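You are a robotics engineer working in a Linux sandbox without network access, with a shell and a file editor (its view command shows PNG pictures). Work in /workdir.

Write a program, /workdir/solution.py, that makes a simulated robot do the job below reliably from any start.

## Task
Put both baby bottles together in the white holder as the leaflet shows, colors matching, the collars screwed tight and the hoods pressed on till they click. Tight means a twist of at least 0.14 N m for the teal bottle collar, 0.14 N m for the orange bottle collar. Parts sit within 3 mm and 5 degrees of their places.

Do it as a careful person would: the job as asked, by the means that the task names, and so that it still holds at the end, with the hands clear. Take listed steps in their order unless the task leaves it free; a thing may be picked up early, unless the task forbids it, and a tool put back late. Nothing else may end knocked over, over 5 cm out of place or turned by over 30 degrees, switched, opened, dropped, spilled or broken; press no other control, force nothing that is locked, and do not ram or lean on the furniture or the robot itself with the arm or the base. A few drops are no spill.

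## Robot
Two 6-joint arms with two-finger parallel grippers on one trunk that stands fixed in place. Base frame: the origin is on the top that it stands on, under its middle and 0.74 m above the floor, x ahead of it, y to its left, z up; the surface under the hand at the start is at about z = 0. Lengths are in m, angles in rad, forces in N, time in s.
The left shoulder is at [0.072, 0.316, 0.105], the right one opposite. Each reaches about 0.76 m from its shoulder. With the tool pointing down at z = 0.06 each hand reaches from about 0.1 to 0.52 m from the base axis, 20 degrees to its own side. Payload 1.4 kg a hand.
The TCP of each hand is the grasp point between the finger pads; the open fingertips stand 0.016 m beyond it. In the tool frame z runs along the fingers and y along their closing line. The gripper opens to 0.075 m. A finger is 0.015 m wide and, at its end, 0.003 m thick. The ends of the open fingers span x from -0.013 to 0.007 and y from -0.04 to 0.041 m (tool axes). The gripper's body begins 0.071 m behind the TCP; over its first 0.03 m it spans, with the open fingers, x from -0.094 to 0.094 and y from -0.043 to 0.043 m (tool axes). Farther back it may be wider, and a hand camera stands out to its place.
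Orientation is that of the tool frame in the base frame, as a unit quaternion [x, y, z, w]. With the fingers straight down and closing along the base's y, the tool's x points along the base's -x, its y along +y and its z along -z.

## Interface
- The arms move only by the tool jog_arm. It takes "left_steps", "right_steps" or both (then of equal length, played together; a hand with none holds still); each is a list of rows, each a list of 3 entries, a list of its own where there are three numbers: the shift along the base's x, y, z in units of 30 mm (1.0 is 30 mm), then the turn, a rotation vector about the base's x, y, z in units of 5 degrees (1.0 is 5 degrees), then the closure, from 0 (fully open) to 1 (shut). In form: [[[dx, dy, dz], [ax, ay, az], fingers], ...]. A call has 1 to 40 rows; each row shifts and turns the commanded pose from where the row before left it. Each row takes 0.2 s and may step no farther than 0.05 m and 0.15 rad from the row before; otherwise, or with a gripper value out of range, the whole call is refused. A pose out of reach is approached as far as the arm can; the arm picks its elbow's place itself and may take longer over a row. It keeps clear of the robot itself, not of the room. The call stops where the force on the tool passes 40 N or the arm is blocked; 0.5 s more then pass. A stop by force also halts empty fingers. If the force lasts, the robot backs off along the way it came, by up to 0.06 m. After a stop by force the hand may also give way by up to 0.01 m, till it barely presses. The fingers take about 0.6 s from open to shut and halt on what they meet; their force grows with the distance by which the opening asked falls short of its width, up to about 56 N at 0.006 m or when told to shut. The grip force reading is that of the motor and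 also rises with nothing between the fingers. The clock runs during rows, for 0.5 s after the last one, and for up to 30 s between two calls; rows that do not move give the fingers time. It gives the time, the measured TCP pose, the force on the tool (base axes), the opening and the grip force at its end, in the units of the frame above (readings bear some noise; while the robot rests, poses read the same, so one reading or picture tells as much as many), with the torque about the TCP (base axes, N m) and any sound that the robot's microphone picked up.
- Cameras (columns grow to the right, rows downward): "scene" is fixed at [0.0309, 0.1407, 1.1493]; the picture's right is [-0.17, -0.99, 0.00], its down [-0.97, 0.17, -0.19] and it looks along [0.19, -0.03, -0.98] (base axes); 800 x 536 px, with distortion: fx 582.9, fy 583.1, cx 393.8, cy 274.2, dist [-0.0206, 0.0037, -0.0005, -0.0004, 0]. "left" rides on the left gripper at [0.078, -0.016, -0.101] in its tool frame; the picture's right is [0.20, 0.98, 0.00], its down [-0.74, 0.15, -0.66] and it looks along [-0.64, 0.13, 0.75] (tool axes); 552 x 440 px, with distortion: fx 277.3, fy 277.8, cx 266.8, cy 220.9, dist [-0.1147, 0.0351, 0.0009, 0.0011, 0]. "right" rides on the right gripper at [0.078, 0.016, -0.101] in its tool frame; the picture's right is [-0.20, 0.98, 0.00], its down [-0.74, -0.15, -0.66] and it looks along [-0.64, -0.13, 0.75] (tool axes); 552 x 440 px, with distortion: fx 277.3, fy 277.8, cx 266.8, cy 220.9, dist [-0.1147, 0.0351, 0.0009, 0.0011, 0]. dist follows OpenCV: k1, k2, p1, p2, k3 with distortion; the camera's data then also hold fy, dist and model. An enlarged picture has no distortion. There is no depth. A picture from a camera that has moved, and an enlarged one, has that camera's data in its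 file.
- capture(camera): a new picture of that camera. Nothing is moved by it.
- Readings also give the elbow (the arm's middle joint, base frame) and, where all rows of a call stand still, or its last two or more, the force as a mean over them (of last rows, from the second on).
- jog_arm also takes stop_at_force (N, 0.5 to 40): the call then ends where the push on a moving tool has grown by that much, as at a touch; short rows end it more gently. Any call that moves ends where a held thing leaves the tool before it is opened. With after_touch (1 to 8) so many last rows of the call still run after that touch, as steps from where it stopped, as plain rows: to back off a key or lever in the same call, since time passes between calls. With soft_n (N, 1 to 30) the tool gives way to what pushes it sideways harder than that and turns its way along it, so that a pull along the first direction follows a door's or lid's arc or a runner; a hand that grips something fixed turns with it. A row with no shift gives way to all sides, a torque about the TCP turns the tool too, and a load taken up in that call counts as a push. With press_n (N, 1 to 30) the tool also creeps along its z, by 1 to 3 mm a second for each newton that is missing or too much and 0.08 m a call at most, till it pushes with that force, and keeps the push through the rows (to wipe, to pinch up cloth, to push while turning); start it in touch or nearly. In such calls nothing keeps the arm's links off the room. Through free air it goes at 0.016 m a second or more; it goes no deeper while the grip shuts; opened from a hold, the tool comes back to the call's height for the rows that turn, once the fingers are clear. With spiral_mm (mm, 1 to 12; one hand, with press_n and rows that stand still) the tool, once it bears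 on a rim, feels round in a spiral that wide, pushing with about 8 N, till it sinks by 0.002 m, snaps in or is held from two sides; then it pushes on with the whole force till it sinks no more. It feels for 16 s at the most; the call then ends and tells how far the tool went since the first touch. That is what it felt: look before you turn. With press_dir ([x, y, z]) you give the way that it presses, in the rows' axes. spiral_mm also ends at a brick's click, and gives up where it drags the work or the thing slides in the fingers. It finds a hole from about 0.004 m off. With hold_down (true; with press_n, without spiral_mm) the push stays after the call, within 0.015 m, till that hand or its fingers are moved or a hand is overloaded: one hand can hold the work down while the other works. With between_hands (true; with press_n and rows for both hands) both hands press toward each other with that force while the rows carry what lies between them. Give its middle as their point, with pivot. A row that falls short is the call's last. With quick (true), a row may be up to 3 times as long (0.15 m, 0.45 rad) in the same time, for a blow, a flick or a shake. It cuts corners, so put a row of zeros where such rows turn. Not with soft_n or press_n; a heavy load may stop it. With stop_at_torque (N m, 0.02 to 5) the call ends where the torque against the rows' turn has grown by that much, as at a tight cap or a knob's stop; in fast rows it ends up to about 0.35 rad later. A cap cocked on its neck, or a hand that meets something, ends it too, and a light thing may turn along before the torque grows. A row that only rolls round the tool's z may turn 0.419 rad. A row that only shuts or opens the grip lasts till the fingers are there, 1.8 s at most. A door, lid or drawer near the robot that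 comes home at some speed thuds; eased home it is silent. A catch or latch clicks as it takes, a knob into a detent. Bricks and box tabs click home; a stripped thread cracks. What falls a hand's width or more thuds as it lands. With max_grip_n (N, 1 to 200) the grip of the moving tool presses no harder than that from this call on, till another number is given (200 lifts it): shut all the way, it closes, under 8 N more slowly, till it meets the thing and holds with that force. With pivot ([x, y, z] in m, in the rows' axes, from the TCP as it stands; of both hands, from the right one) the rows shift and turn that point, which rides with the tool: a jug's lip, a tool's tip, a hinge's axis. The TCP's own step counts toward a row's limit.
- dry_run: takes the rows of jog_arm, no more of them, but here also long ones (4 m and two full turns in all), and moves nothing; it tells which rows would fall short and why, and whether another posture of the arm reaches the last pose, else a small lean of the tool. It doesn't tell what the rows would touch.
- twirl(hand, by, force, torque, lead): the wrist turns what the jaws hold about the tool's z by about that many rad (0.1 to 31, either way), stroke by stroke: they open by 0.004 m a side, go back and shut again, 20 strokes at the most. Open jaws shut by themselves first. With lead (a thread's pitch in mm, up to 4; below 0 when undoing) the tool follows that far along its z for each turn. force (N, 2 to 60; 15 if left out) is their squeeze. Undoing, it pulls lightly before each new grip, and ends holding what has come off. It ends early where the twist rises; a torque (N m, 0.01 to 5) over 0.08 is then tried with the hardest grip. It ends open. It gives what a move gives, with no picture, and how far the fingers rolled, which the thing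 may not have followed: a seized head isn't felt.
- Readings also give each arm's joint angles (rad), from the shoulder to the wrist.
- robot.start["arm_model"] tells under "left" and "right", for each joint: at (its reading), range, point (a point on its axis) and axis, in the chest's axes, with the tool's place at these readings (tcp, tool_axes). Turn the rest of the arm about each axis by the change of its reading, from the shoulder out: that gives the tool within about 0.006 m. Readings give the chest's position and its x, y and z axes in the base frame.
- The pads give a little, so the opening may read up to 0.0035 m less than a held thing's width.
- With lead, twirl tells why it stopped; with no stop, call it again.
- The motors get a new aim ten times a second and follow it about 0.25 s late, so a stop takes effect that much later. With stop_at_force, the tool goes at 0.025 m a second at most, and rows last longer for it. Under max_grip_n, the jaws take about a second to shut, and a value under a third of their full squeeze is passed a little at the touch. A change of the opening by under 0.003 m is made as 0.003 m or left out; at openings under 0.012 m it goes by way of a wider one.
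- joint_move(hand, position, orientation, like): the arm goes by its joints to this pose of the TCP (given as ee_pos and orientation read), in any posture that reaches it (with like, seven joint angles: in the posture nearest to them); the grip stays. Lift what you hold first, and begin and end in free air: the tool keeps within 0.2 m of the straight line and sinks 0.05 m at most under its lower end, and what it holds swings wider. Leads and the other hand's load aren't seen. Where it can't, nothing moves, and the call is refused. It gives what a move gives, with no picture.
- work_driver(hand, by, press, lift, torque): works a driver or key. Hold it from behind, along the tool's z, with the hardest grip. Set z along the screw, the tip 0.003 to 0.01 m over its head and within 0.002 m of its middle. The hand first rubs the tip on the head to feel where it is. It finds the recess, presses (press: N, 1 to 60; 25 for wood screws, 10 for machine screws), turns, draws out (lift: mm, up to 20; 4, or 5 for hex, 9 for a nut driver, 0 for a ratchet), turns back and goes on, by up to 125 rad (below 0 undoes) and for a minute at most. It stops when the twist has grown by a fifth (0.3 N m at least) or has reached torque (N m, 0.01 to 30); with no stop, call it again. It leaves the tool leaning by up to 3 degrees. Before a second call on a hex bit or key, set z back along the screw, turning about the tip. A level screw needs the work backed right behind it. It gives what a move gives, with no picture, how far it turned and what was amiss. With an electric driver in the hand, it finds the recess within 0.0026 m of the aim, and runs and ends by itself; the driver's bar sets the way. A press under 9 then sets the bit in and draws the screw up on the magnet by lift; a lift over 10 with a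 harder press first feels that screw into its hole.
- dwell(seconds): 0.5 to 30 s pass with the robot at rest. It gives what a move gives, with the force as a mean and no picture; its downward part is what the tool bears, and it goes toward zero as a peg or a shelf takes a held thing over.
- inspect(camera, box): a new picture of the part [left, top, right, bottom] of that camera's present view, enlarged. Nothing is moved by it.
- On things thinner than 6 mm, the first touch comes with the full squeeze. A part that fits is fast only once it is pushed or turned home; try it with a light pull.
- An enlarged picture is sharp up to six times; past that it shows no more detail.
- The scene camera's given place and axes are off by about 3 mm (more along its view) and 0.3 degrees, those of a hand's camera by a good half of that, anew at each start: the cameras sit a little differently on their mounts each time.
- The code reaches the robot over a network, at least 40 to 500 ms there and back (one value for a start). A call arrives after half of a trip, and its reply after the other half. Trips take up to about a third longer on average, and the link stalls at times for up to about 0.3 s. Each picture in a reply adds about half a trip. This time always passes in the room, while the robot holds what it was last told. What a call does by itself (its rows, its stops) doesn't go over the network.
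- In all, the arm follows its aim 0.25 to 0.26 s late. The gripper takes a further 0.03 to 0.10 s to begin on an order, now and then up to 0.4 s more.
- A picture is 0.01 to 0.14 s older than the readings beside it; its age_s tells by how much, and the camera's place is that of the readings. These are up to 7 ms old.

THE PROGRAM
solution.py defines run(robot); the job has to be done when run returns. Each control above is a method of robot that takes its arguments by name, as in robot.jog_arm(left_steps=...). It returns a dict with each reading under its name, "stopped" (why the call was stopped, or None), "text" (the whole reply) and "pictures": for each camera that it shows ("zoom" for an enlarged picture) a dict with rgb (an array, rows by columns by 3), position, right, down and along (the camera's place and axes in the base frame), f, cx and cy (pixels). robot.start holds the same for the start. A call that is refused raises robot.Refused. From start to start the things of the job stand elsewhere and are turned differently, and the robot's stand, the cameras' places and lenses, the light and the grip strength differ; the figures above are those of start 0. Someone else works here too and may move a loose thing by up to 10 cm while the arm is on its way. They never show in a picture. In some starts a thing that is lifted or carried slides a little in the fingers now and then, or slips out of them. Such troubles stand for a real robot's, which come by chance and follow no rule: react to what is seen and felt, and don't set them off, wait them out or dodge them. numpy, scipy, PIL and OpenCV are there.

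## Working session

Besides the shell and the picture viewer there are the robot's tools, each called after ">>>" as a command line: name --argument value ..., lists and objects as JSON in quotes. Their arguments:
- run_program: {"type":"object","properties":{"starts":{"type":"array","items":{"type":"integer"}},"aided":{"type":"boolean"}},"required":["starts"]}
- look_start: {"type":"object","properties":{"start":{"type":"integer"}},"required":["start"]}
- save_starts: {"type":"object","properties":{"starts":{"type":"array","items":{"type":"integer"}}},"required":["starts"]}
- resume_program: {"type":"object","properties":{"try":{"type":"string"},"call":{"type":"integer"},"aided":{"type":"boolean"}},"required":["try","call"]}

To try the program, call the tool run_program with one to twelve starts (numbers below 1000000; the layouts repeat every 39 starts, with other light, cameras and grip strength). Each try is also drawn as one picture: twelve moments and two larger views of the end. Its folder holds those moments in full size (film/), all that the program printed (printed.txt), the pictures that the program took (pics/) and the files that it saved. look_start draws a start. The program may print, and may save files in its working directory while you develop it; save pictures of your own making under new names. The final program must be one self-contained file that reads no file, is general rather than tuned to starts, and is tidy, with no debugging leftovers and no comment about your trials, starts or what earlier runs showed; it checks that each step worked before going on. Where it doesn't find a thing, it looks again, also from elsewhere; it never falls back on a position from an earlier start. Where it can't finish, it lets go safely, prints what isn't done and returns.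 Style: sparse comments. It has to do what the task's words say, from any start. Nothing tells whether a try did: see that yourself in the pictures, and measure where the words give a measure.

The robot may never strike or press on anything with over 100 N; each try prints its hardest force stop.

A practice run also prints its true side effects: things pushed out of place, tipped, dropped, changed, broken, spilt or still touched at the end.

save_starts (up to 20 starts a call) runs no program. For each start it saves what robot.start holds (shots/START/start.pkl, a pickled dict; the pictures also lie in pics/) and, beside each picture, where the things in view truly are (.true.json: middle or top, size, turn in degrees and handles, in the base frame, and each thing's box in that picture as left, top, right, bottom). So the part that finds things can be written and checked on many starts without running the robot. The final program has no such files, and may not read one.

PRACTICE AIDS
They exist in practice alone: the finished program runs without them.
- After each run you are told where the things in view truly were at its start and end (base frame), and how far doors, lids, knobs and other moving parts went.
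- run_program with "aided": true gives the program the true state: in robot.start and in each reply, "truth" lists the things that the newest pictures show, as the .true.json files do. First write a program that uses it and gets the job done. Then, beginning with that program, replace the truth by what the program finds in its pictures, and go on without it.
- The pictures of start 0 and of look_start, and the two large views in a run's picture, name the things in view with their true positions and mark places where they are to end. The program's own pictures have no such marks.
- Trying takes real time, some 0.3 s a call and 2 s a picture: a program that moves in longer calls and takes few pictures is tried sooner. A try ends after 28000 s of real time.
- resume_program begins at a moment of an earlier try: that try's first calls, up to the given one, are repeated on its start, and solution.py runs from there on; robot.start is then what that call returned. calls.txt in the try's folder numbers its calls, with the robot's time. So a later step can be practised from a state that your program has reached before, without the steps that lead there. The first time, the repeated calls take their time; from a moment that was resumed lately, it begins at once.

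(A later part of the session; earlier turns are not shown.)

```bash
cd /workdir && cat src/scout.py src/plan.py
```

```text
# High postures out of the scene camera's way, drawn in or stretched out.
ASIDE = np.array([[swing, *shape] for shape in (HOME[1:], [0.4, 0.6, 0.8, 1.57, 0]) for swing in (HOME[0], -1.35, -2.0, 0.0)])


def overlap(a, b):
    a, b = a.astype(np.float32), b.astype(np.float32)
    return cv2.intersectConvexConvex(a, b)[0] > 0.4 * min(cv2.contourArea(a), cv2.contourArea(b))


class Sighting:
    """A pose that a chart suggests for a part; odd attitudes, long moves, far places and those found empty count against it."""

    def __init__(self, chart, holder, part, share, length, seen, T, usual):
        clear, middle = part.kind == 'bottle', carry(T, part.level * UP)
        refuted = sum(np.linalg.norm(middle - p) < 0.015 and T[:3, 2] @ z > 0.9 for p, z in part.refuted)
        odd = (not usual) + (part.last is not None and np.linalg.norm((middle - part.last)[:2]) > 0.16)
        self.part, self.name, self.T, self.middle, self.hull = part, part.name, T, middle, chart.hull(carry(T, part.outline()))
        remote = 1 + (np.linalg.norm(middle - holder[:3, 3]) / 0.55) ** 4
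        self.whole = part.kind != 'vent' or chart.tube_ends(T)
        self.worth = length * max(share - (0.33 if clear else 0.5), 0) ** 2 * 0.4 ** odd * 0.3 ** (refuted + (self.whole is False)) / remote
        self.sure = share > (0.53 if clear else 0.74) + 0.08 * odd + 0.3 * max(0.85 - seen, 0) and not refuted


class Scout(Rig):
    """Finds the holder, the parts and what stands in the way."""
    # Tint, width of its patch, reach and step of the search in mm, and headings tried.
    FURNITURE = {'leaflet': (LEAFLET, WHITE, 250, 140, 7, range(-30, 31, 5)), 'holder': (Holder(), WHITE, 110, 72, 4, range(0, 360, 8)),
                 'stand': (STAND, GREEN, 100, 90, 4, range(0, 180, 4))}

    def __init__(self, robot):
        super().__init__(robot)
        self.places, self.shares, self.pegs, self.clutter, self.guesses, self.missed = {}, {}, [], [], [], []
        self.risen, self.calibrated, self.astray, self.table = False, False, False, None

    def park(self, *arms):
        for arm in arms or self.arms.values():
            self.travel(arm, HOME)

    def clear_view(self, points):
        """Move the arms to where they hide the fewest of the points from the scene camera."""
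        eye = self.lens['scene'].T[:3, 3]
        for arm in self.arms.values():
            hides = [shaded(eye, np.c_[arm.balls(q)] + [0, 0, 0, 0.015], points).sum() for q in ASIDE]
            self.travel(arm, ASIDE[np.argmin(hides + 1000 * (self.room(arm)(ASIDE) < 0.025))])

    def rise(self):
        """Lift both hands from the shoulder, clear of whatever stands on the table."""
        self.risen = True
        for arm in self.arms.values():
            q = self.joints(arm)
            high = q - [0, 0.45, 0, 0, 0, 0]
            if stopped := self.follow(arm, np.vstack([between(q, high, 0.01), between(high, HOME, 0.01)])):
                raise Trouble(f'stopped on the way ({stopped})')

    def chart(self, camera, boxes, chart=None):
        for box in boxes:
            view = self.picture(camera, box)
            chart = chart or Chart(camera, view.T[:3, 3])
            chart.add(view, self.body(camera, pad=0.015))
        return chart

    def read_furniture(self, chart):
        for name, (shape, tint, size, reach, step, turns) in self.FURNITURE.items():
            if self.shares.get(name, 0) < 0.78:
                for share, _, seen, T in chart.match(shape, tint, np.eye(4), size, reach, step, np.radians(turns), self.rng, 4)[:1]:
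                    T = placed(*T[:2, 3], np.arctan2(T[1, 0], T[0, 0]))
                    if name == 'holder':
                        share = float(share > 0.35 and self.try_holder(chart.camera, T, share * seen > 0.85))
                    if share > self.shares.get(name, 0.55):
                        self.shares[name], self.places[name] = share, T
                        if name == 'stand':
                            self.pegs = [carry(T, [[0.045 * end, 0, 0], [0.1 * end, 0, 0]]) for end in (-1, 1)]
            if name == 'leaflet' and name in self.places:
                chart.cover(chart.hull(carry(self.places[name], np.vstack([LEAFLET.corners, [[0.193, y, 0] for y in (-0.21, 0.21)]]))), 3)
        around = np.mgrid[-8:9:4, -8:9:4, 25:46:20].reshape(3, -1).T / 1000
        self.pegs = [pair for pair in self.pegs if not any(chart.plain(p + around) for p in pair)]
        if self.holder_found:
            chart.cover(chart.hull(np.vstack([self.holder_corners(), self.holder_corners() * [1, 1, 0]])), 2)

    def move_holder(self, T):
        change = T @ inv(self.cal.holder())
        self.cal.loosen(12, T)
        for stack in self.stacks:
            if stack.members:
                stack.rest(change @ stack.T)

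    def try_holder(self, camera, T, plain):
        """Take the holder to be at T if there is room for it and it is plain to see, or an enlarged picture bears it out."""
        before = self.cal.holder()
        if min(b.distance(carry(T, Holder().edges(UP)[:, :3])).min() for b in FIXTURES) < -0.015:
            return False
        self.move_holder(T)
        if good := bool(plain or self.look_at_holder(camera, 0.04, True)):
            self.holder_found = True
        else:
            self.move_holder(before)
        return good

    def vacant(self, part, T):
        """Whether the part could be at T without reaching into the robot, the holder or another part."""
        blocks = FIXTURES + [b for p in self.parts if p.T is not None and p.hand is None for b in p.blocks()]
        return all(b.distance(carry(T, part.balls()[:, :3])).min() > -0.002 for b in blocks + [self.holder_block()])

    def sightings(self, chart):
        """The sightings of the missing parts that explain most without one covering another, and the rest."""
        wanted, seen = [part.name for part in self.missing()], []
        for part in {part.name: part for part in self.missing()}.values():
            size, reach = {'vent': (25, 54), 'bottle': (56, 45)}.get(part.kind, (2000 * part.shape.radius, 18))
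            for k, rest in enumerate(part.attitudes()):
                for found in chart.match(part.shape, part.tint, rest, size, reach, 3, np.radians(range(0, 360, 15)), self.rng):
                    seen += [Sighting(chart, self.cal.holder(), part, *found, k == 0)] * self.vacant(part, found[-1])
        seen, best = [s for s in seen if s.worth > 0], []
        for s in [s for s in seen if any(o.name != s.name and o.worth > 1.1 * s.worth and overlap(o.hull, s.hull) for o in seen)]:
            s.worth, s.sure = s.worth / 2, False
        for s in [s for s in seen if s.part.kind == 'teat']:
            s.sure &= not any(o.part.kind == 'bottle' and o.worth > 0.5 and overlap(o.hull, s.hull) for o in seen)
        for _ in range(60):
            chosen = []
            for s in sorted(seen, key=lambda s: -s.worth * self.rng.uniform(0.3, 1)):
                if sum(c.name == s.name for c in chosen) < wanted.count(s.name) and not any(overlap(s.hull, c.hull) for c in chosen):
                    chosen.append(s)
            best = max(best, chosen, key=lambda some: sum(s.worth for s in some))
        rest = [s for s in seen if not any(overlap(s.hull, c.hull) for c in best)]
        for s in best:
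            s.sure &= not any(rival.name == s.name and rival.sure and rival.worth > 0.6 * s.worth for rival in rest)
        return best, rest

    def distinct(self, sighting):
        """The vents differ only in length: one whose end is hidden is told by the other being known."""
        return sighting.whole or sighting.whole is None and sum(part.kind == 'vent' for part in self.missing()) == 1

    def adopt(self, sighting):
        for part in [part for part in self.missing() if part.name == sighting.name][:1]:
            if self.vacant(part, sighting.T):
                part.rest(sighting.T)
                part.cov = loose(part.T, 4, 1, 4, 0.5)
                return part

    def verify(self, arm, guess):
        """Adopt a doubtful sighting if an enlarged picture bears it out."""
        if part := self.distinct(guess) and self.adopt(guess):
            if not self.see(self.close_up(arm.side, [part], 0.025), part, loose(part.T, 7, 4, 8, 7), 0.66):
                part.T = None

    def read(self, chart, overhead=False):
        """Take from a chart what is still missing."""
        chart.colour()
        self.read_furniture(chart)
        large = chart.clutter(90)
        solids = [carry(self.where(p), p.outline()) for p in self.parts if p.T is not None] + [b.corners() for b in FIXTURES[2:]]
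        for outline in large + tuple(map(chart.hull, solids)):
            chart.cover(outline, 3)
        if self.calibrated:
            chosen, rest = self.sightings(chart)
            for sighting in sorted(chosen, key=lambda s: not s.whole):
                chart.cover(sighting.hull, 10)
                self.adopt(sighting) if sighting.sure and self.distinct(sighting) else rest.append(sighting)
            self.guesses += rest
        if overhead:
            self.clutter = []
            if 'stand' in self.places:
                chart.cover(chart.hull(carry(self.places['stand'], np.vstack([STAND.corners, STAND.corners + 0.04 * UP]))), 8)
            for outline in large + chart.clutter(14):
                (x, y), size, angle = cv2.minAreaRect(1000 * chart.at_height(outline[:, 0], 0)[:, :2].astype(np.float32))
                half = np.r_[np.array(size) / 2000, min(min(size) / 700, 0.2)]
                self.clutter.append(Block(placed(x / 1000, y / 1000, np.radians(angle)), half))
        chart.shed()
        self.furnish()

    def furnish(self):
        """List the obstacles, less those guessed at where a part or the robot turned out to be."""
        solid = [carry(p.T, p.balls()[:, :3]) for p in self.parts if p.T is not None and p.hand is None]
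        solid = np.vstack(solid + [b.T[:3, 3] + [0, y, 0] for b in FIXTURES for y in (-0.08, 0, 0.08)])
        guessed = self.clutter + [post(*p[:2], 0.012, 0.047) for pair in self.pegs for p in pair]
        self.others = [b for b in guessed if b.distance(solid).min() > 0]
        if 'stand' in self.places:
            self.others.append(self.stand_block())
        if 'leaflet' in self.places:
            self.others += [Block(self.places['leaflet'] @ pose(rot([0, 0.492, 0]), [0.0705, 0, 0.1325]), [0.004, 0.213, 0.152]),
                            Block(self.places['leaflet'] @ standing([0.14, 0, 0.06]), [0.055, 0.21, 0.06])]

    def stand_block(self):
        return Block(lifted(self.places['stand'], -0.01), [0.135, 0.034, 0.016])

    def afloat(self, part):
        """How far the part is seen above what it rests on, which is the arm's error of height at that spot."""
        P = carry(part.T, part.outline())
        grounds = [self.holder_block()] + ([self.stand_block()] if 'stand' in self.places else [])
        return np.clip(min(P[:, 2].min(), *(b.distance(P).min() for b in grounds)), -0.012, 0.006)

    def overview(self):
        """Chart the table from the scene camera, swinging the arms aside for as long as something is missing."""
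        lens, chart = self.lens['scene'], None
        tiles = [[int(v) for v in np.array([x, y, x + 0.53, y + 0.53]) * ([lens.w, lens.h] * 2)] for x in (0, 0.47) for y in (0, 0.47)]
        unseen = np.mgrid[0.1:0.66:0.03, -0.66:0.67:0.03, 0:1].reshape(3, -1).T
        for look in range(3):
            self.clear_view(unseen[lens.inside(lens.project(unseen))])
            chart = self.chart('scene', tiles, chart)
            unseen = unseen[sample(chart.known.astype(np.float32), chart.project(unseen)[None])[0] < 0.5] if len(unseen) else unseen
            if look or not self.calibrated:
                self.read(chart, True)
                if not (self.calibrated and self.missing()) and min(self.shares.get(name, 0) for name in self.FURNITURE) > 0.7:
                    break
        self.park()
        self.table = chart

    def peer(self, spot):
        """Chart the table round a spot with a hand's camera, aslant from above."""
        points = spot + np.mgrid[-1:2, -1:2, 0:1].reshape(3, -1).T * 0.06
        arm = self.arm_for(spot)
        Q, eyes = self.viewpoints(arm, points, 0.3, 0.55)
        if len(Q):
            self.park(self.partner(arm))
            self.travel(arm, Q[np.argmin(np.abs(unit(eyes - spot)[:, 2] - 0.85) + self.rng.uniform(0, 0.1, len(Q)))])
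            known = len(self.guesses)
            self.read(self.chart(arm.side, [self.frame(arm.side, points, 0.13)]))
            for guess in sorted(self.guesses[known:], key=lambda s: -s.worth)[:2]:
                self.verify(arm, guess)

    def comb(self, done):
        """Peer at doubtful sightings first, then where missing parts last were, then where the scene camera saw least."""
        spots = np.mgrid[0.08:0.6:0.22, -0.77:0.8:0.22, 0:1].reshape(3, -1).T
        around = self.table.project(spots[:, None] + np.mgrid[-5:6, -5:6, 0:1].reshape(3, -1).T * 0.022)
        unseen = 1 - sample(self.table.known.astype(np.float32), around).mean(1)
        spots = [spots[i] for i in np.argsort(np.abs(spots[:, 1]) - unseen) if self.table.on_table(spots[i])]
        visited = []
        while not done():
            wanted = [part.kind for part in self.missing()]
            hints = [s.middle for s in sorted(self.guesses, key=lambda s: -s.worth) if s.part.kind in wanted and self.vacant(s.part, s.T)][:6]
            hints += [part.last for part in self.missing() if part.last is not None]
            fresh = [p * [1, 1, 0] for p in hints + spots if all(np.linalg.norm((p - q)[:2]) > 0.04 for q in visited)]
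            if not fresh:
                return
            visited.append(fresh[0])
            self.peer(fresh[0])

    def holder_from_above(self):
        self.clear_view(carry(self.cal.holder(), Holder().edges(UP)[::8, :3]))
        return self.look_at_holder('scene', 0.03)

    def check_holder(self):
        """Look for the holder anew unless it is seen in its place or, with bottles in it, was not missed there."""
        self.cal.loosen(2)
        doubtful, self.astray = self.astray or not any(stack.members for stack in self.stacks), False
        if self.holder_found and (self.holder_from_above() or not doubtful):
            return
        self.shares.pop('holder', None)
        self.overview()
        self.comb(lambda: 'holder' in self.shares)
        if 'holder' not in self.shares:
            raise Trouble('the holder is not to be seen')
        self.holder_from_above()

    def survey(self):
        """Find the holder, calibrate the arms on it, and find all parts whose place is not known."""
        self.guesses = []
        if not self.risen:
            self.rise()
        self.check_holder()
        if not self.calibrated:
            for arm in self.arms.values():
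                self.park(self.partner(arm))
                if not self.calibrate(arm):
                    self.park(arm)
                    self.cal, self.holder_found = Calibration(self.arms, self.cal.mounts), False
                    raise Trouble(f'the {arm.side} camera does not find the holder')
            self.holder_from_above()
            self.calibrated, self.shares = True, {'holder': 1.0}
        self.check_table()
        if any(len(part.refuted) > 1 for part in self.missing()):
            self.forget()
        if self.missing():
            self.overview()
            self.comb(lambda: not self.missing())
            for sighting in sorted(self.guesses, key=lambda s: -s.worth):
                self.adopt(sighting)
            self.furnish()

    def forget(self):
        """Give up the places of all loose parts, since one may have been taken for another."""
        for part in self.loose_parts():
            part.lose(part.T)

    def check_table(self):
        """Forget the loose parts that the scene camera shows to be gone, each once at most; true if there are none."""
        parts = [part for part in self.loose_parts() if part not in self.missed]
        view = self.close_up('scene', parts, 0.03) if parts else None
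        fits = [self.fit(view, p.shape, inv(view.T) @ p.T, loose(p.T, 4, 2, 3, 0.5), p) for p in parts]
        gone = [p for p, fit in zip(parts, fits) if fit.quality < 0.3 and fit.seen > 0.8]
        for part in gone:
            part.lose(part.T)
        self.missed += gone
        return not gone


HEADINGS = np.radians(np.arange(0, 360, 10))
SPINS = placed(0, 0, HEADINGS)


class Seat:
    """Where a part is to go, how high above that it is lined up, and what it goes onto."""

    def __init__(self, T, rise, under=()):
        self.T, self.rise, self.under = T, rise, list(under)


class Plan:
    """A hold on a part, an arm, the tool's lean from the part's axis and, if the part has to be set down on the way, where."""

    def __init__(self, score, hold=None, arm=None, lean=0.0, relay=None):
        self.score, self.hold, self.arm, self.lean, self.relay = score, hold, arm, lean, relay


class Planner(Scout):
    """Chooses grips. Scores below zero mean no way, those of one and more a comfortable way."""

    def ease(self, arm, T, rise, blocks, opening, daring=0.0):
        """Scores of tool poses T (..., 4, 4) that are reached from straight above."""
        Q, free = arm.solve(np.stack([lifted(T.reshape(-1, 4, 4), z) for z in np.linspace(0, rise, 4)], 1))
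        free = np.where(np.abs(np.diff(Q, axis=1)).max((1, 2)) < 1.0, free.min(1), -1)
        score = np.full(len(free), -1.0)
        if (ok := (free > 0.04) & (T[..., 2, 2].ravel() < 0.1)).any():
            clear = clearance(arm, Q[ok].reshape(-1, 6), blocks + [self.partner(arm).parked], None, opening, None, 3).reshape(-1, 4).min(1)
            clear = np.maximum(clear, 0.3 * (clear + daring))
            score[ok] = np.where(clear > 0.001, np.minimum(clear / 0.012, 1) * np.minimum(free[ok] / 0.25, 1) ** 0.5
                                 + 0.1 * np.minimum(free[ok], 0.6) + 2 * np.minimum(clear, 0.03), -1)
        return score.reshape(T.shape[:-2]) * arm.trust(T)

    def ways_to_take(self, arm, part, lean, T=None):
        """Scores and tool poses for gripping the part where it is or, more coarsely, at poses T of one attitude."""
        coarse = T is not None
        T = T if coarse else part.T
        first = T.reshape(-1, 4, 4)[0]
        rolls = np.array([0]) if coarse else np.arange(-5, 6) * 0.15
        upright = abs(first[2, 2]) > 0.8
        tools = T[..., None, :, :] @ part.grasp(HEADINGS[::4 if coarse else 1] if upright else np.pi * (lean < 0) + rolls, lean)
        if part.hold.aside and not part.hold.skew and not -0.2 < lean < 0.6:
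            return -np.ones(tools.shape[:-2]), tools
        true = tools if coarse else lifted(tools, -self.afloat(part))
        score = self.ease(arm, true, part.headroom(first), self.blocks([part]), part.span, part.daring)
        return score * (1 if upright else 1 - 0.6 * np.abs(rolls)), tools

    def ways_to_put(self, arm, part, seat, grip):
        """Scores and part poses for seating the part with the tool at grip in its frame."""
        poses = seat.T @ SPINS
        rise = max(seat.rise, part.headroom(seat.T))
        return self.ease(arm, poses @ grip, rise, self.blocks([part, *seat.under]), part.span), poses

    def sight(self, part, lean):
        """How well the hand's camera sees a part held at that lean meet its place."""
        if part.kind == 'bottle':
            return np.interp(lean, [0.4, 0.55 if part.level > 0.1 else 0.9, 1.0], [1, 0.9, 0.3])
        return 1 - 0.1 * abs(lean - 0.6)

    def grips(self, part, hold, score, leans):
        part.use(hold)
        found = [Plan(score(arm, lean), hold, arm, lean) for arm in self.arms.values() for lean in np.radians(leans)]
        return sorted((g for g in found if g.score > 0), key=lambda g: -g.score)

    def plan(self, part, seat):
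        """The best plan; where there is none, the hand may come closer to things than it should."""
        for part.daring in (0.0, 0.007, 0.012):
            if (plan := self.best_plan(part, seat)).arm:
                break
        return plan

    def best_plan(self, part, seat):
        take = lambda arm, lean: self.ways_to_take(arm, part, lean)[0].max()
        put = lambda arm, lean: self.ways_to_put(arm, part, seat, part.grasp(0.0, lean))[0].max() * self.sight(part, lean)
        leans = np.arange(-60, 91, 10) if part.T[2, 2] > 0.8 else np.arange(-140, 141, 10)
        takes, puts = self.grips(part, part.holds[0], take, leans), self.grips(part, part.holds[0], put, np.arange(0, 91, 10))
        plans = [Plan(0)] + [Plan(min(a.score, b.score) + 0.1 * (a.score + b.score), a.hold, a.arm, a.lean)
                             for a in takes for b in puts if (a.arm, a.lean) == (b.arm, b.lean)]
        for hold in part.holds:
            if max(p.score for p in plans) < hold.merit - 0.05 and puts:
                plans += self.relays(part, self.grips(part, hold, take, leans), puts)
        part.use(part.holds[0])
        return max(plans, key=lambda p: p.score)

    def free_spots(self, part, R):
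        """Poses on the table, well clear of all else, for the part turned about the vertical from R."""
        spots = self.rng.uniform([0.12, -0.5, 0], [0.45, 0.5, 2 * np.pi], (600, 3))
        T = placed(*spots.T) @ part.on_table(R)
        P = part.balls()[:, :3] @ np.swapaxes(T[:, :3, :3], 1, 2) + T[:, None, :3, 3]
        clear = np.min([b.distance(P).min(1) for b in self.blocks([part]) + FIXTURES], 0)
        return T[(clear > 0.03) & self.table.bare(P).all(1)][:120]

    def relays(self, part, takes, puts):
        """Plans that set the part down where a better grip can be had."""
        plans = []

        def there(g):
            part.use(g.hold)
            return np.minimum(g.score, self.ways_to_take(g.arm, part, g.lean, T)[0].max(1))

        for R in [R for R in part.rests() if R[2, 2] > 0.8 or part.T[2, 2] < 0.8]:
            T, upright = self.free_spots(part, R), R[2, 2] > 0.8
            if len(T) == 0 or not takes:
                continue
            second = np.max([there(g) for g in puts if (0.3 < g.lean < 0.75 if upright else g.lean > 0.8)] or [-np.ones(len(T))], 0)
            far = np.linalg.norm(T[:, :3, 3] - self.cal.holder()[:3, 3], axis=1)
            for g in takes[:10]:
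                score = np.minimum(there(g), second) * g.hold.merit * (0.9 - 0.1 * far)
                plans.append(Plan(score.max(), g.hold, g.arm, g.lean, T[np.argmax(score)]))
        return plans

    def circling(self, arm, part, T, lean, skip):
        """Joint readings of grips all round the part at T, which of them are free, and the trust in them."""
        tools = T @ part.grasp(np.radians(np.arange(0, 360, 5)), lean)
        Q, free = arm.solve(tools)
        free = free > 0.06
        if free.any():
            free[free] = clearance(arm, Q[free], self.blocks(skip) + [self.partner(arm).parked], None, 0.075) > 0.005
        return Q, free, arm.trust(tools)

    def sweep(self, stack, collar, T):
        """Arm, lean and falling headings of the best stroke round the collar."""
        options = []
        for arm in self.arms.values():
            for lean in np.radians([0, 5, 10, 15, 20, 30, 40]):
                Q, free, trust = self.circling(arm, collar, T, lean, stack.members)
                linked = np.tile(free & np.roll(free, -1) & (np.abs(np.roll(Q, -1, 0) - Q).max(1) < 0.25), 2)
                length, first = max((np.argmin(linked[i:i + len(Q)]), i) for i in range(len(Q)))
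                spare = max(length - 32, 0) // 2
                headings = np.radians(5 * (first + np.arange(length - spare, spare - 1, -1)))
                options.append((min(length, 26) * (1 - abs(lean - 0.2)) * trust[(first + length // 2) % len(Q)] ** 0.5, arm, lean, headings))
        score, *best = max(options, key=lambda o: o[0])
        if score < 0.5:
            raise Trouble(f'no room to turn the {collar.name}')
        return best

    def stiffest(self, stack, hood):
        """Arm, lean and heading of the grip that loads the soft wrist least when it pushes the hood down."""
        options = []
        for arm in self.arms.values():
            for lean in np.radians(np.arange(0, 45, 5)):
                Q, free, trust = self.circling(arm, hood, hood.T, lean, stack.members)
                strain = np.linalg.norm(arm.levers(Q)[:, 3:], axis=1) + 0.1 * np.maximum(0.2 - arm.freedom(Q), 0)
                strain -= 0.02 * np.log(trust)
                options += [(strain[i], arm, lean, np.radians(5 * i)) for i in np.flatnonzero(free)]
        if not options:
            raise Trouble(f'no room to press the {hood.name}')
        return min(options, key=lambda o: o[0])[1:]
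```

```bash
cd /workdir && cat simall && cat dev/log.py | head -150 && ./mk && wc -l solution.py && grep -n "truth\|open(\|imwrite\|pickle" solution.py
```

```text
#!/bin/sh
export OMP_NUM_THREADS=1; cd /workdir; (python dev/sim.py $(seq 0 2 38) > /tmp/a.txt 2>&1 & python dev/sim.py $(seq 1 2 38) > /tmp/b.txt 2>&1; wait); sort -n /tmp/a.txt /tmp/b.txt | grep -v 'cpu [0-9]*s Both' | cut -c1-600; cat /tmp/a.txt /tmp/b.txt | grep -c Both


import sys, io, os, pickle, time, traceback, base64, zlib
np.set_printoptions(suppress=True, linewidth=200)
TR = open('trace.txt', 'w'); os.makedirs('v', exist_ok=True)
G = dict(calls=0, depth=0, view=0, truth={}, job=None, im=None)
TN = {'tall bottle': 'tall baby bottle', 'short bottle': 'short baby bottle', 'tall vent': 'long vent tube', 'short vent': 'short vent tube', 'teat': 'wide teat'}
def tname(name): return TN.get(name) or name.replace(' ', ' bottle ')
def say(*a):
    print('%4d %4.0f %s' % (G['calls'], G['job'].now['t'] if G['job'] else 0, ' ' * G['depth']) + ' '.join(map(str, a)), file=TR, flush=True)
def mm(v): return '(%s)' % ','.join('%.0f' % (1000 * x) for x in v)
def mm1(v): return '(%s)' % ','.join('%.1f' % (1000 * x) for x in v)
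def short(a):
    if isinstance(a, Part): return a.name
    if isinstance(a, Stack): return a.colour + '-stack'
    if isinstance(a, Plan): return short((a.score, a.arm, a.lean, a.relay)) + ' w%s' % (a.hold and a.hold[2])
    if isinstance(a, Arm): return a.side[0].upper()
    if isinstance(a, (float, np.floating)): return '%.2f' % a
    if isinstance(a, (bool, np.bool_, int, str)) or a is None: return str(a)
    if isinstance(a, np.ndarray) and a.shape == (4, 4): return mm(a[:3, 3])
    if isinstance(a, np.ndarray) and a.shape == (3,): return mm(a)
    if isinstance(a, np.ndarray) and a.ndim == 1: return '[%d]' % len(a)
    if isinstance(a, (tuple, list)) and len(a) < 6: return ' '.join(map(short, a))
    return '_'
def off(job, body):
    part = body if isinstance(body, Part) else next(iter(body.members), None)
    if part is None or part.T is None: return '-'
    T = job.where(part); mid = carry(T, [0, 0, part.shape.height / 2]); tilt = np.degrees(np.arccos(T[2, 2].clip(-1, 1)))
    s = '%s t%.0f' % (mm(mid), tilt)
    c = G['truth'].get(tname(part.name))
    if c:
        o = min(c, key=lambda o: np.linalg.norm(o['centre'] - mid)); s += ' err%s T%d' % (mm(mid - o['centre']), o['tilt'])
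    if part.hand is not None:
        s += ' in%s %.0f' % (mm1(carry(part.T, part.level * UP)), np.degrees(np.arctan2(part.T[0, 2], -part.T[2, 2])))
    return s
def flush_view():
    if G['im'] is not None:
        im = G['im']; k = min(1, 640 / max(im.shape[:2]))
        cv2.imwrite('v/%03d.jpg' % G['view'], cv2.resize(im, None, fx=k, fy=k, interpolation=cv2.INTER_AREA)[..., ::-1]); G['im'] = None
def around(cls, name):
    def deco(f):
        old = getattr(cls, name); setattr(cls, name, lambda self, *a, **k: f(old, self, *a, **k))
    return deco
@around(Rig, 'call')
def _(old, self, control, **k):
    G['job'] = self; r = old(self, control, **k); G['calls'] += 1
    if r.get('pictures') and r.get('truth'):
        for n in {o['name'] for o in r['truth']}: G['truth'][n] = [o for o in r['truth'] if o['name'] == n]
    if r.get('stopped') or r.get('heard'): say('!!', r.get('stopped'), r.get('heard'))
    return r
@around(Rig, 'picture')
def _(old, self, *a, **k):
    flush_view(); v = old(self, *a, **k); G['view'] += 1; G['im'] = v.rgb.copy(); v.number = G['view']; return v
@around(Rig, 'fit')
def _(old, self, view, shape, T, cov, target=None):
    f = old(self, view, shape, T, cov, target); G['fits'] = G.get('fits', '') + ' q%.2f/%.2f' % (f.quality, f.seen)
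    if G['im'] is not None and G['im'].shape == view.rgb.shape:
        E = f.visible(f.T)[0]
        if len(E):
            for q in image_edges(view, E, f.T)[0]: cv2.circle(G['im'], tuple(np.clip(np.round(q), -99, 9999).astype(int).tolist()), 1, (255, 0, 255) if f.quality > 0.4 else (255, 0, 0), -1)
    return f
@around(Rig, 'see')
def _(old, self, view, body, *a, **k):
    G['fits'] = ''; r = old(self, view, body, *a, **k); say('see', short(body), 'v%d' % view.number, view.name[0], r, G['fits'], off(self, body)); return r
@around(Rig, 'see_holder')
def _(old, self, view, *a):
    G['fits'] = ''; r = old(self, view, *a); h = self.cal.holder()[:3, 3]; o = G['truth'].get('bottle holder')
    say('holder v%d' % view.number, view.name[0], r, G['fits'], 's%.0f' % getattr(self.cal, 'surprise', 0), mm(h[:2]), 'err' + mm(h[:2] - o[0]['centre'][:2]) if o else ''); return r
@around(Rig, 'fingers')
def _(old, self, arm, opening, *a, **k):
    old(self, arm, opening, *a, **k)
    if opening == 0 and a[0] < 25: say('shut %.1f' % (1000 * arm.opening))
@around(Rig, 'lower')
def _(old, self, arm, T):
    r = old(self, arm, T); say('lower', r, mm1(self.tool(arm)[:3, 3] - T[:3, 3]), np.round(self.now[arm.side + '_force'])); return r
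@around(Scout, 'read')
def _(old, self, chart, *a, **k):
    before, n, t = self.missing(), len(self.guesses), time.process_time(); rgb = chart.rgb.copy()
    G['charts'] = G.get('charts', 0) + 1
    cv2.imwrite('v/chart%d.jpg' % G['charts'], rgb[..., ::-1], [cv2.IMWRITE_JPEG_QUALITY, 97]); np.savez_compressed('v/chart%d' % G['charts'], eye=chart.T[:3, 3], known=np.packbits(chart.known))
    old(self, chart, *a, **k)
    say('read chart%d %.0fs' % (G['charts'], time.process_time() - t), ' '.join('%s%.2f' % (k[0], v) for k, v in self.shares.items()), 'others', len(self.others), 'missing:', [p.name for p in self.missing()], 'guess:', [s.name + mm(s.T[:2, 3]) for s in self.guesses[n:]])
    for p in before:
        if p.T is not None: say(' +', p.name, off(self, p))
class Saver(pickle.Pickler):
    def persistent_id(self, o):
        if isinstance(o, type) and globals().get(o.__name__) is o: return o.__name__
        if o is G['job'].robot: return 'robot'
        if isinstance(o, np.ndarray) and o.size > 200000 and not any(o is getattr(G['job'].table, k, None) for k in ('table', 'near', 'known')): return 'none'
def save_state(job):
    b = io.BytesIO(); now = job.now; job.now = {k: v for k, v in now.items() if k != 'pictures'}
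    job.lens = {k: v for k, v in job.lens.items()}; Saver(b).dump(job); job.now = now; open('v/state%d.bin' % G['calls'], 'wb').write(zlib.compress(b.getvalue(), 1))
def load_state(robot, data, calls):
    class Loader(pickle.Unpickler):
        def persistent_load(self, i): return robot if i == 'robot' else None if i == 'none' else globals()[i]
    job = Loader(io.BytesIO(zlib.decompress(base64.b64decode(data)))).load(); job.now = {**job.now, **robot.start}; G['calls'] = calls
    fresh = [Stack('orange', ORANGE, 'short', Holder.HOLE, 90), Stack('teal', TEAL, 'tall', -Holder.HOLE, 140)]
    for a, b in list(zip(job.parts, [p for s in fresh for p in s.parts])) + list(zip(job.stacks, fresh)):
        for k, v in b.__dict__.items():
            if k not in a.__dict__ or k == 'holds': a.__dict__[k] = v
    [a.__dict__.setdefault(k, v) for s, a in job.arms.items() for k, v in Arm(s).__dict__.items()]; job.__dict__.setdefault('missed', []); job.__dict__.setdefault('astray', False)
    return job
def traced(name, keep=False):
    cls = next(c for c in Job.__mro__ if name in c.__dict__)
    @around(cls, name)
    def _(old, self, *a, **k):
        G['job'] = self
        if keep: save_state(self)
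        if name != 'advance': say(name, *map(short, a)); G['depth'] += 1
        try:
            r = old(self, *a, **k)
            if r is not None and name != 'advance' and short(r) != '_': say('->', short(r))
            return r
        finally: G['depth'] -= name != 'advance'
for _n in 'overview peer calibrate plan take set_down set_aside place sits sweep screw stiffest press'.split(): traced(_n)
@around(Job, 'stroke')
def _(old, self, arm, part, poses, push):
    r = old(self, arm, part, poses, push); say('stroke', push, '%.2f' % r); return r
@around(Job, 'sunk')
def _(old, self, *a):
    r = old(self, *a); say('sunk', r and '%.1f' % (1000 * r)); return r
for _n in ('advance', 'survey'): traced(_n, True)
Job.PATIENCE = 9
_print = print
def print(*a, **k):
    _print(*a, **k)
    if 'file' not in k and str(a[0]).strip(): say('>>>', *a)
    if 'file' not in k and sys.exc_info()[1] and not isinstance(sys.exc_info()[1], Trouble): say('>>>', traceback.format_exc()[-700:])
_run = run
def run(robot):
    try:
        if 'STATE' in globals(): load_state(robot, *STATE).work()
        else: _run(robot)
    except Exception: print(traceback.format_exc()[-900:])
    finally: flush_view(); say('end', __import__('resource').getrusage(0).ru_maxrss // 1024, 'MB'); _print(' ' * 3000)
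2177 solution.py
```

```bash
cd /workdir && OMP_NUM_THREADS=1 python dev/sim.py 11 5 && ./mk && cp solution.py dev/solution_040.py && tail -5 solution.py && python -m pyflakes solution.py 2>&1 | head
```

```text
11 432 calls 590s cpu 18s Both bottles are together.
5 407 calls 587s cpu 13s Both bottles are together.
        print('Not done: ' + '; '.join(self.undone()) if self.undone() else 'Both bottles are together.')


def run(robot):
    Job(robot).work()
python3.13: No module named pyflakes
```

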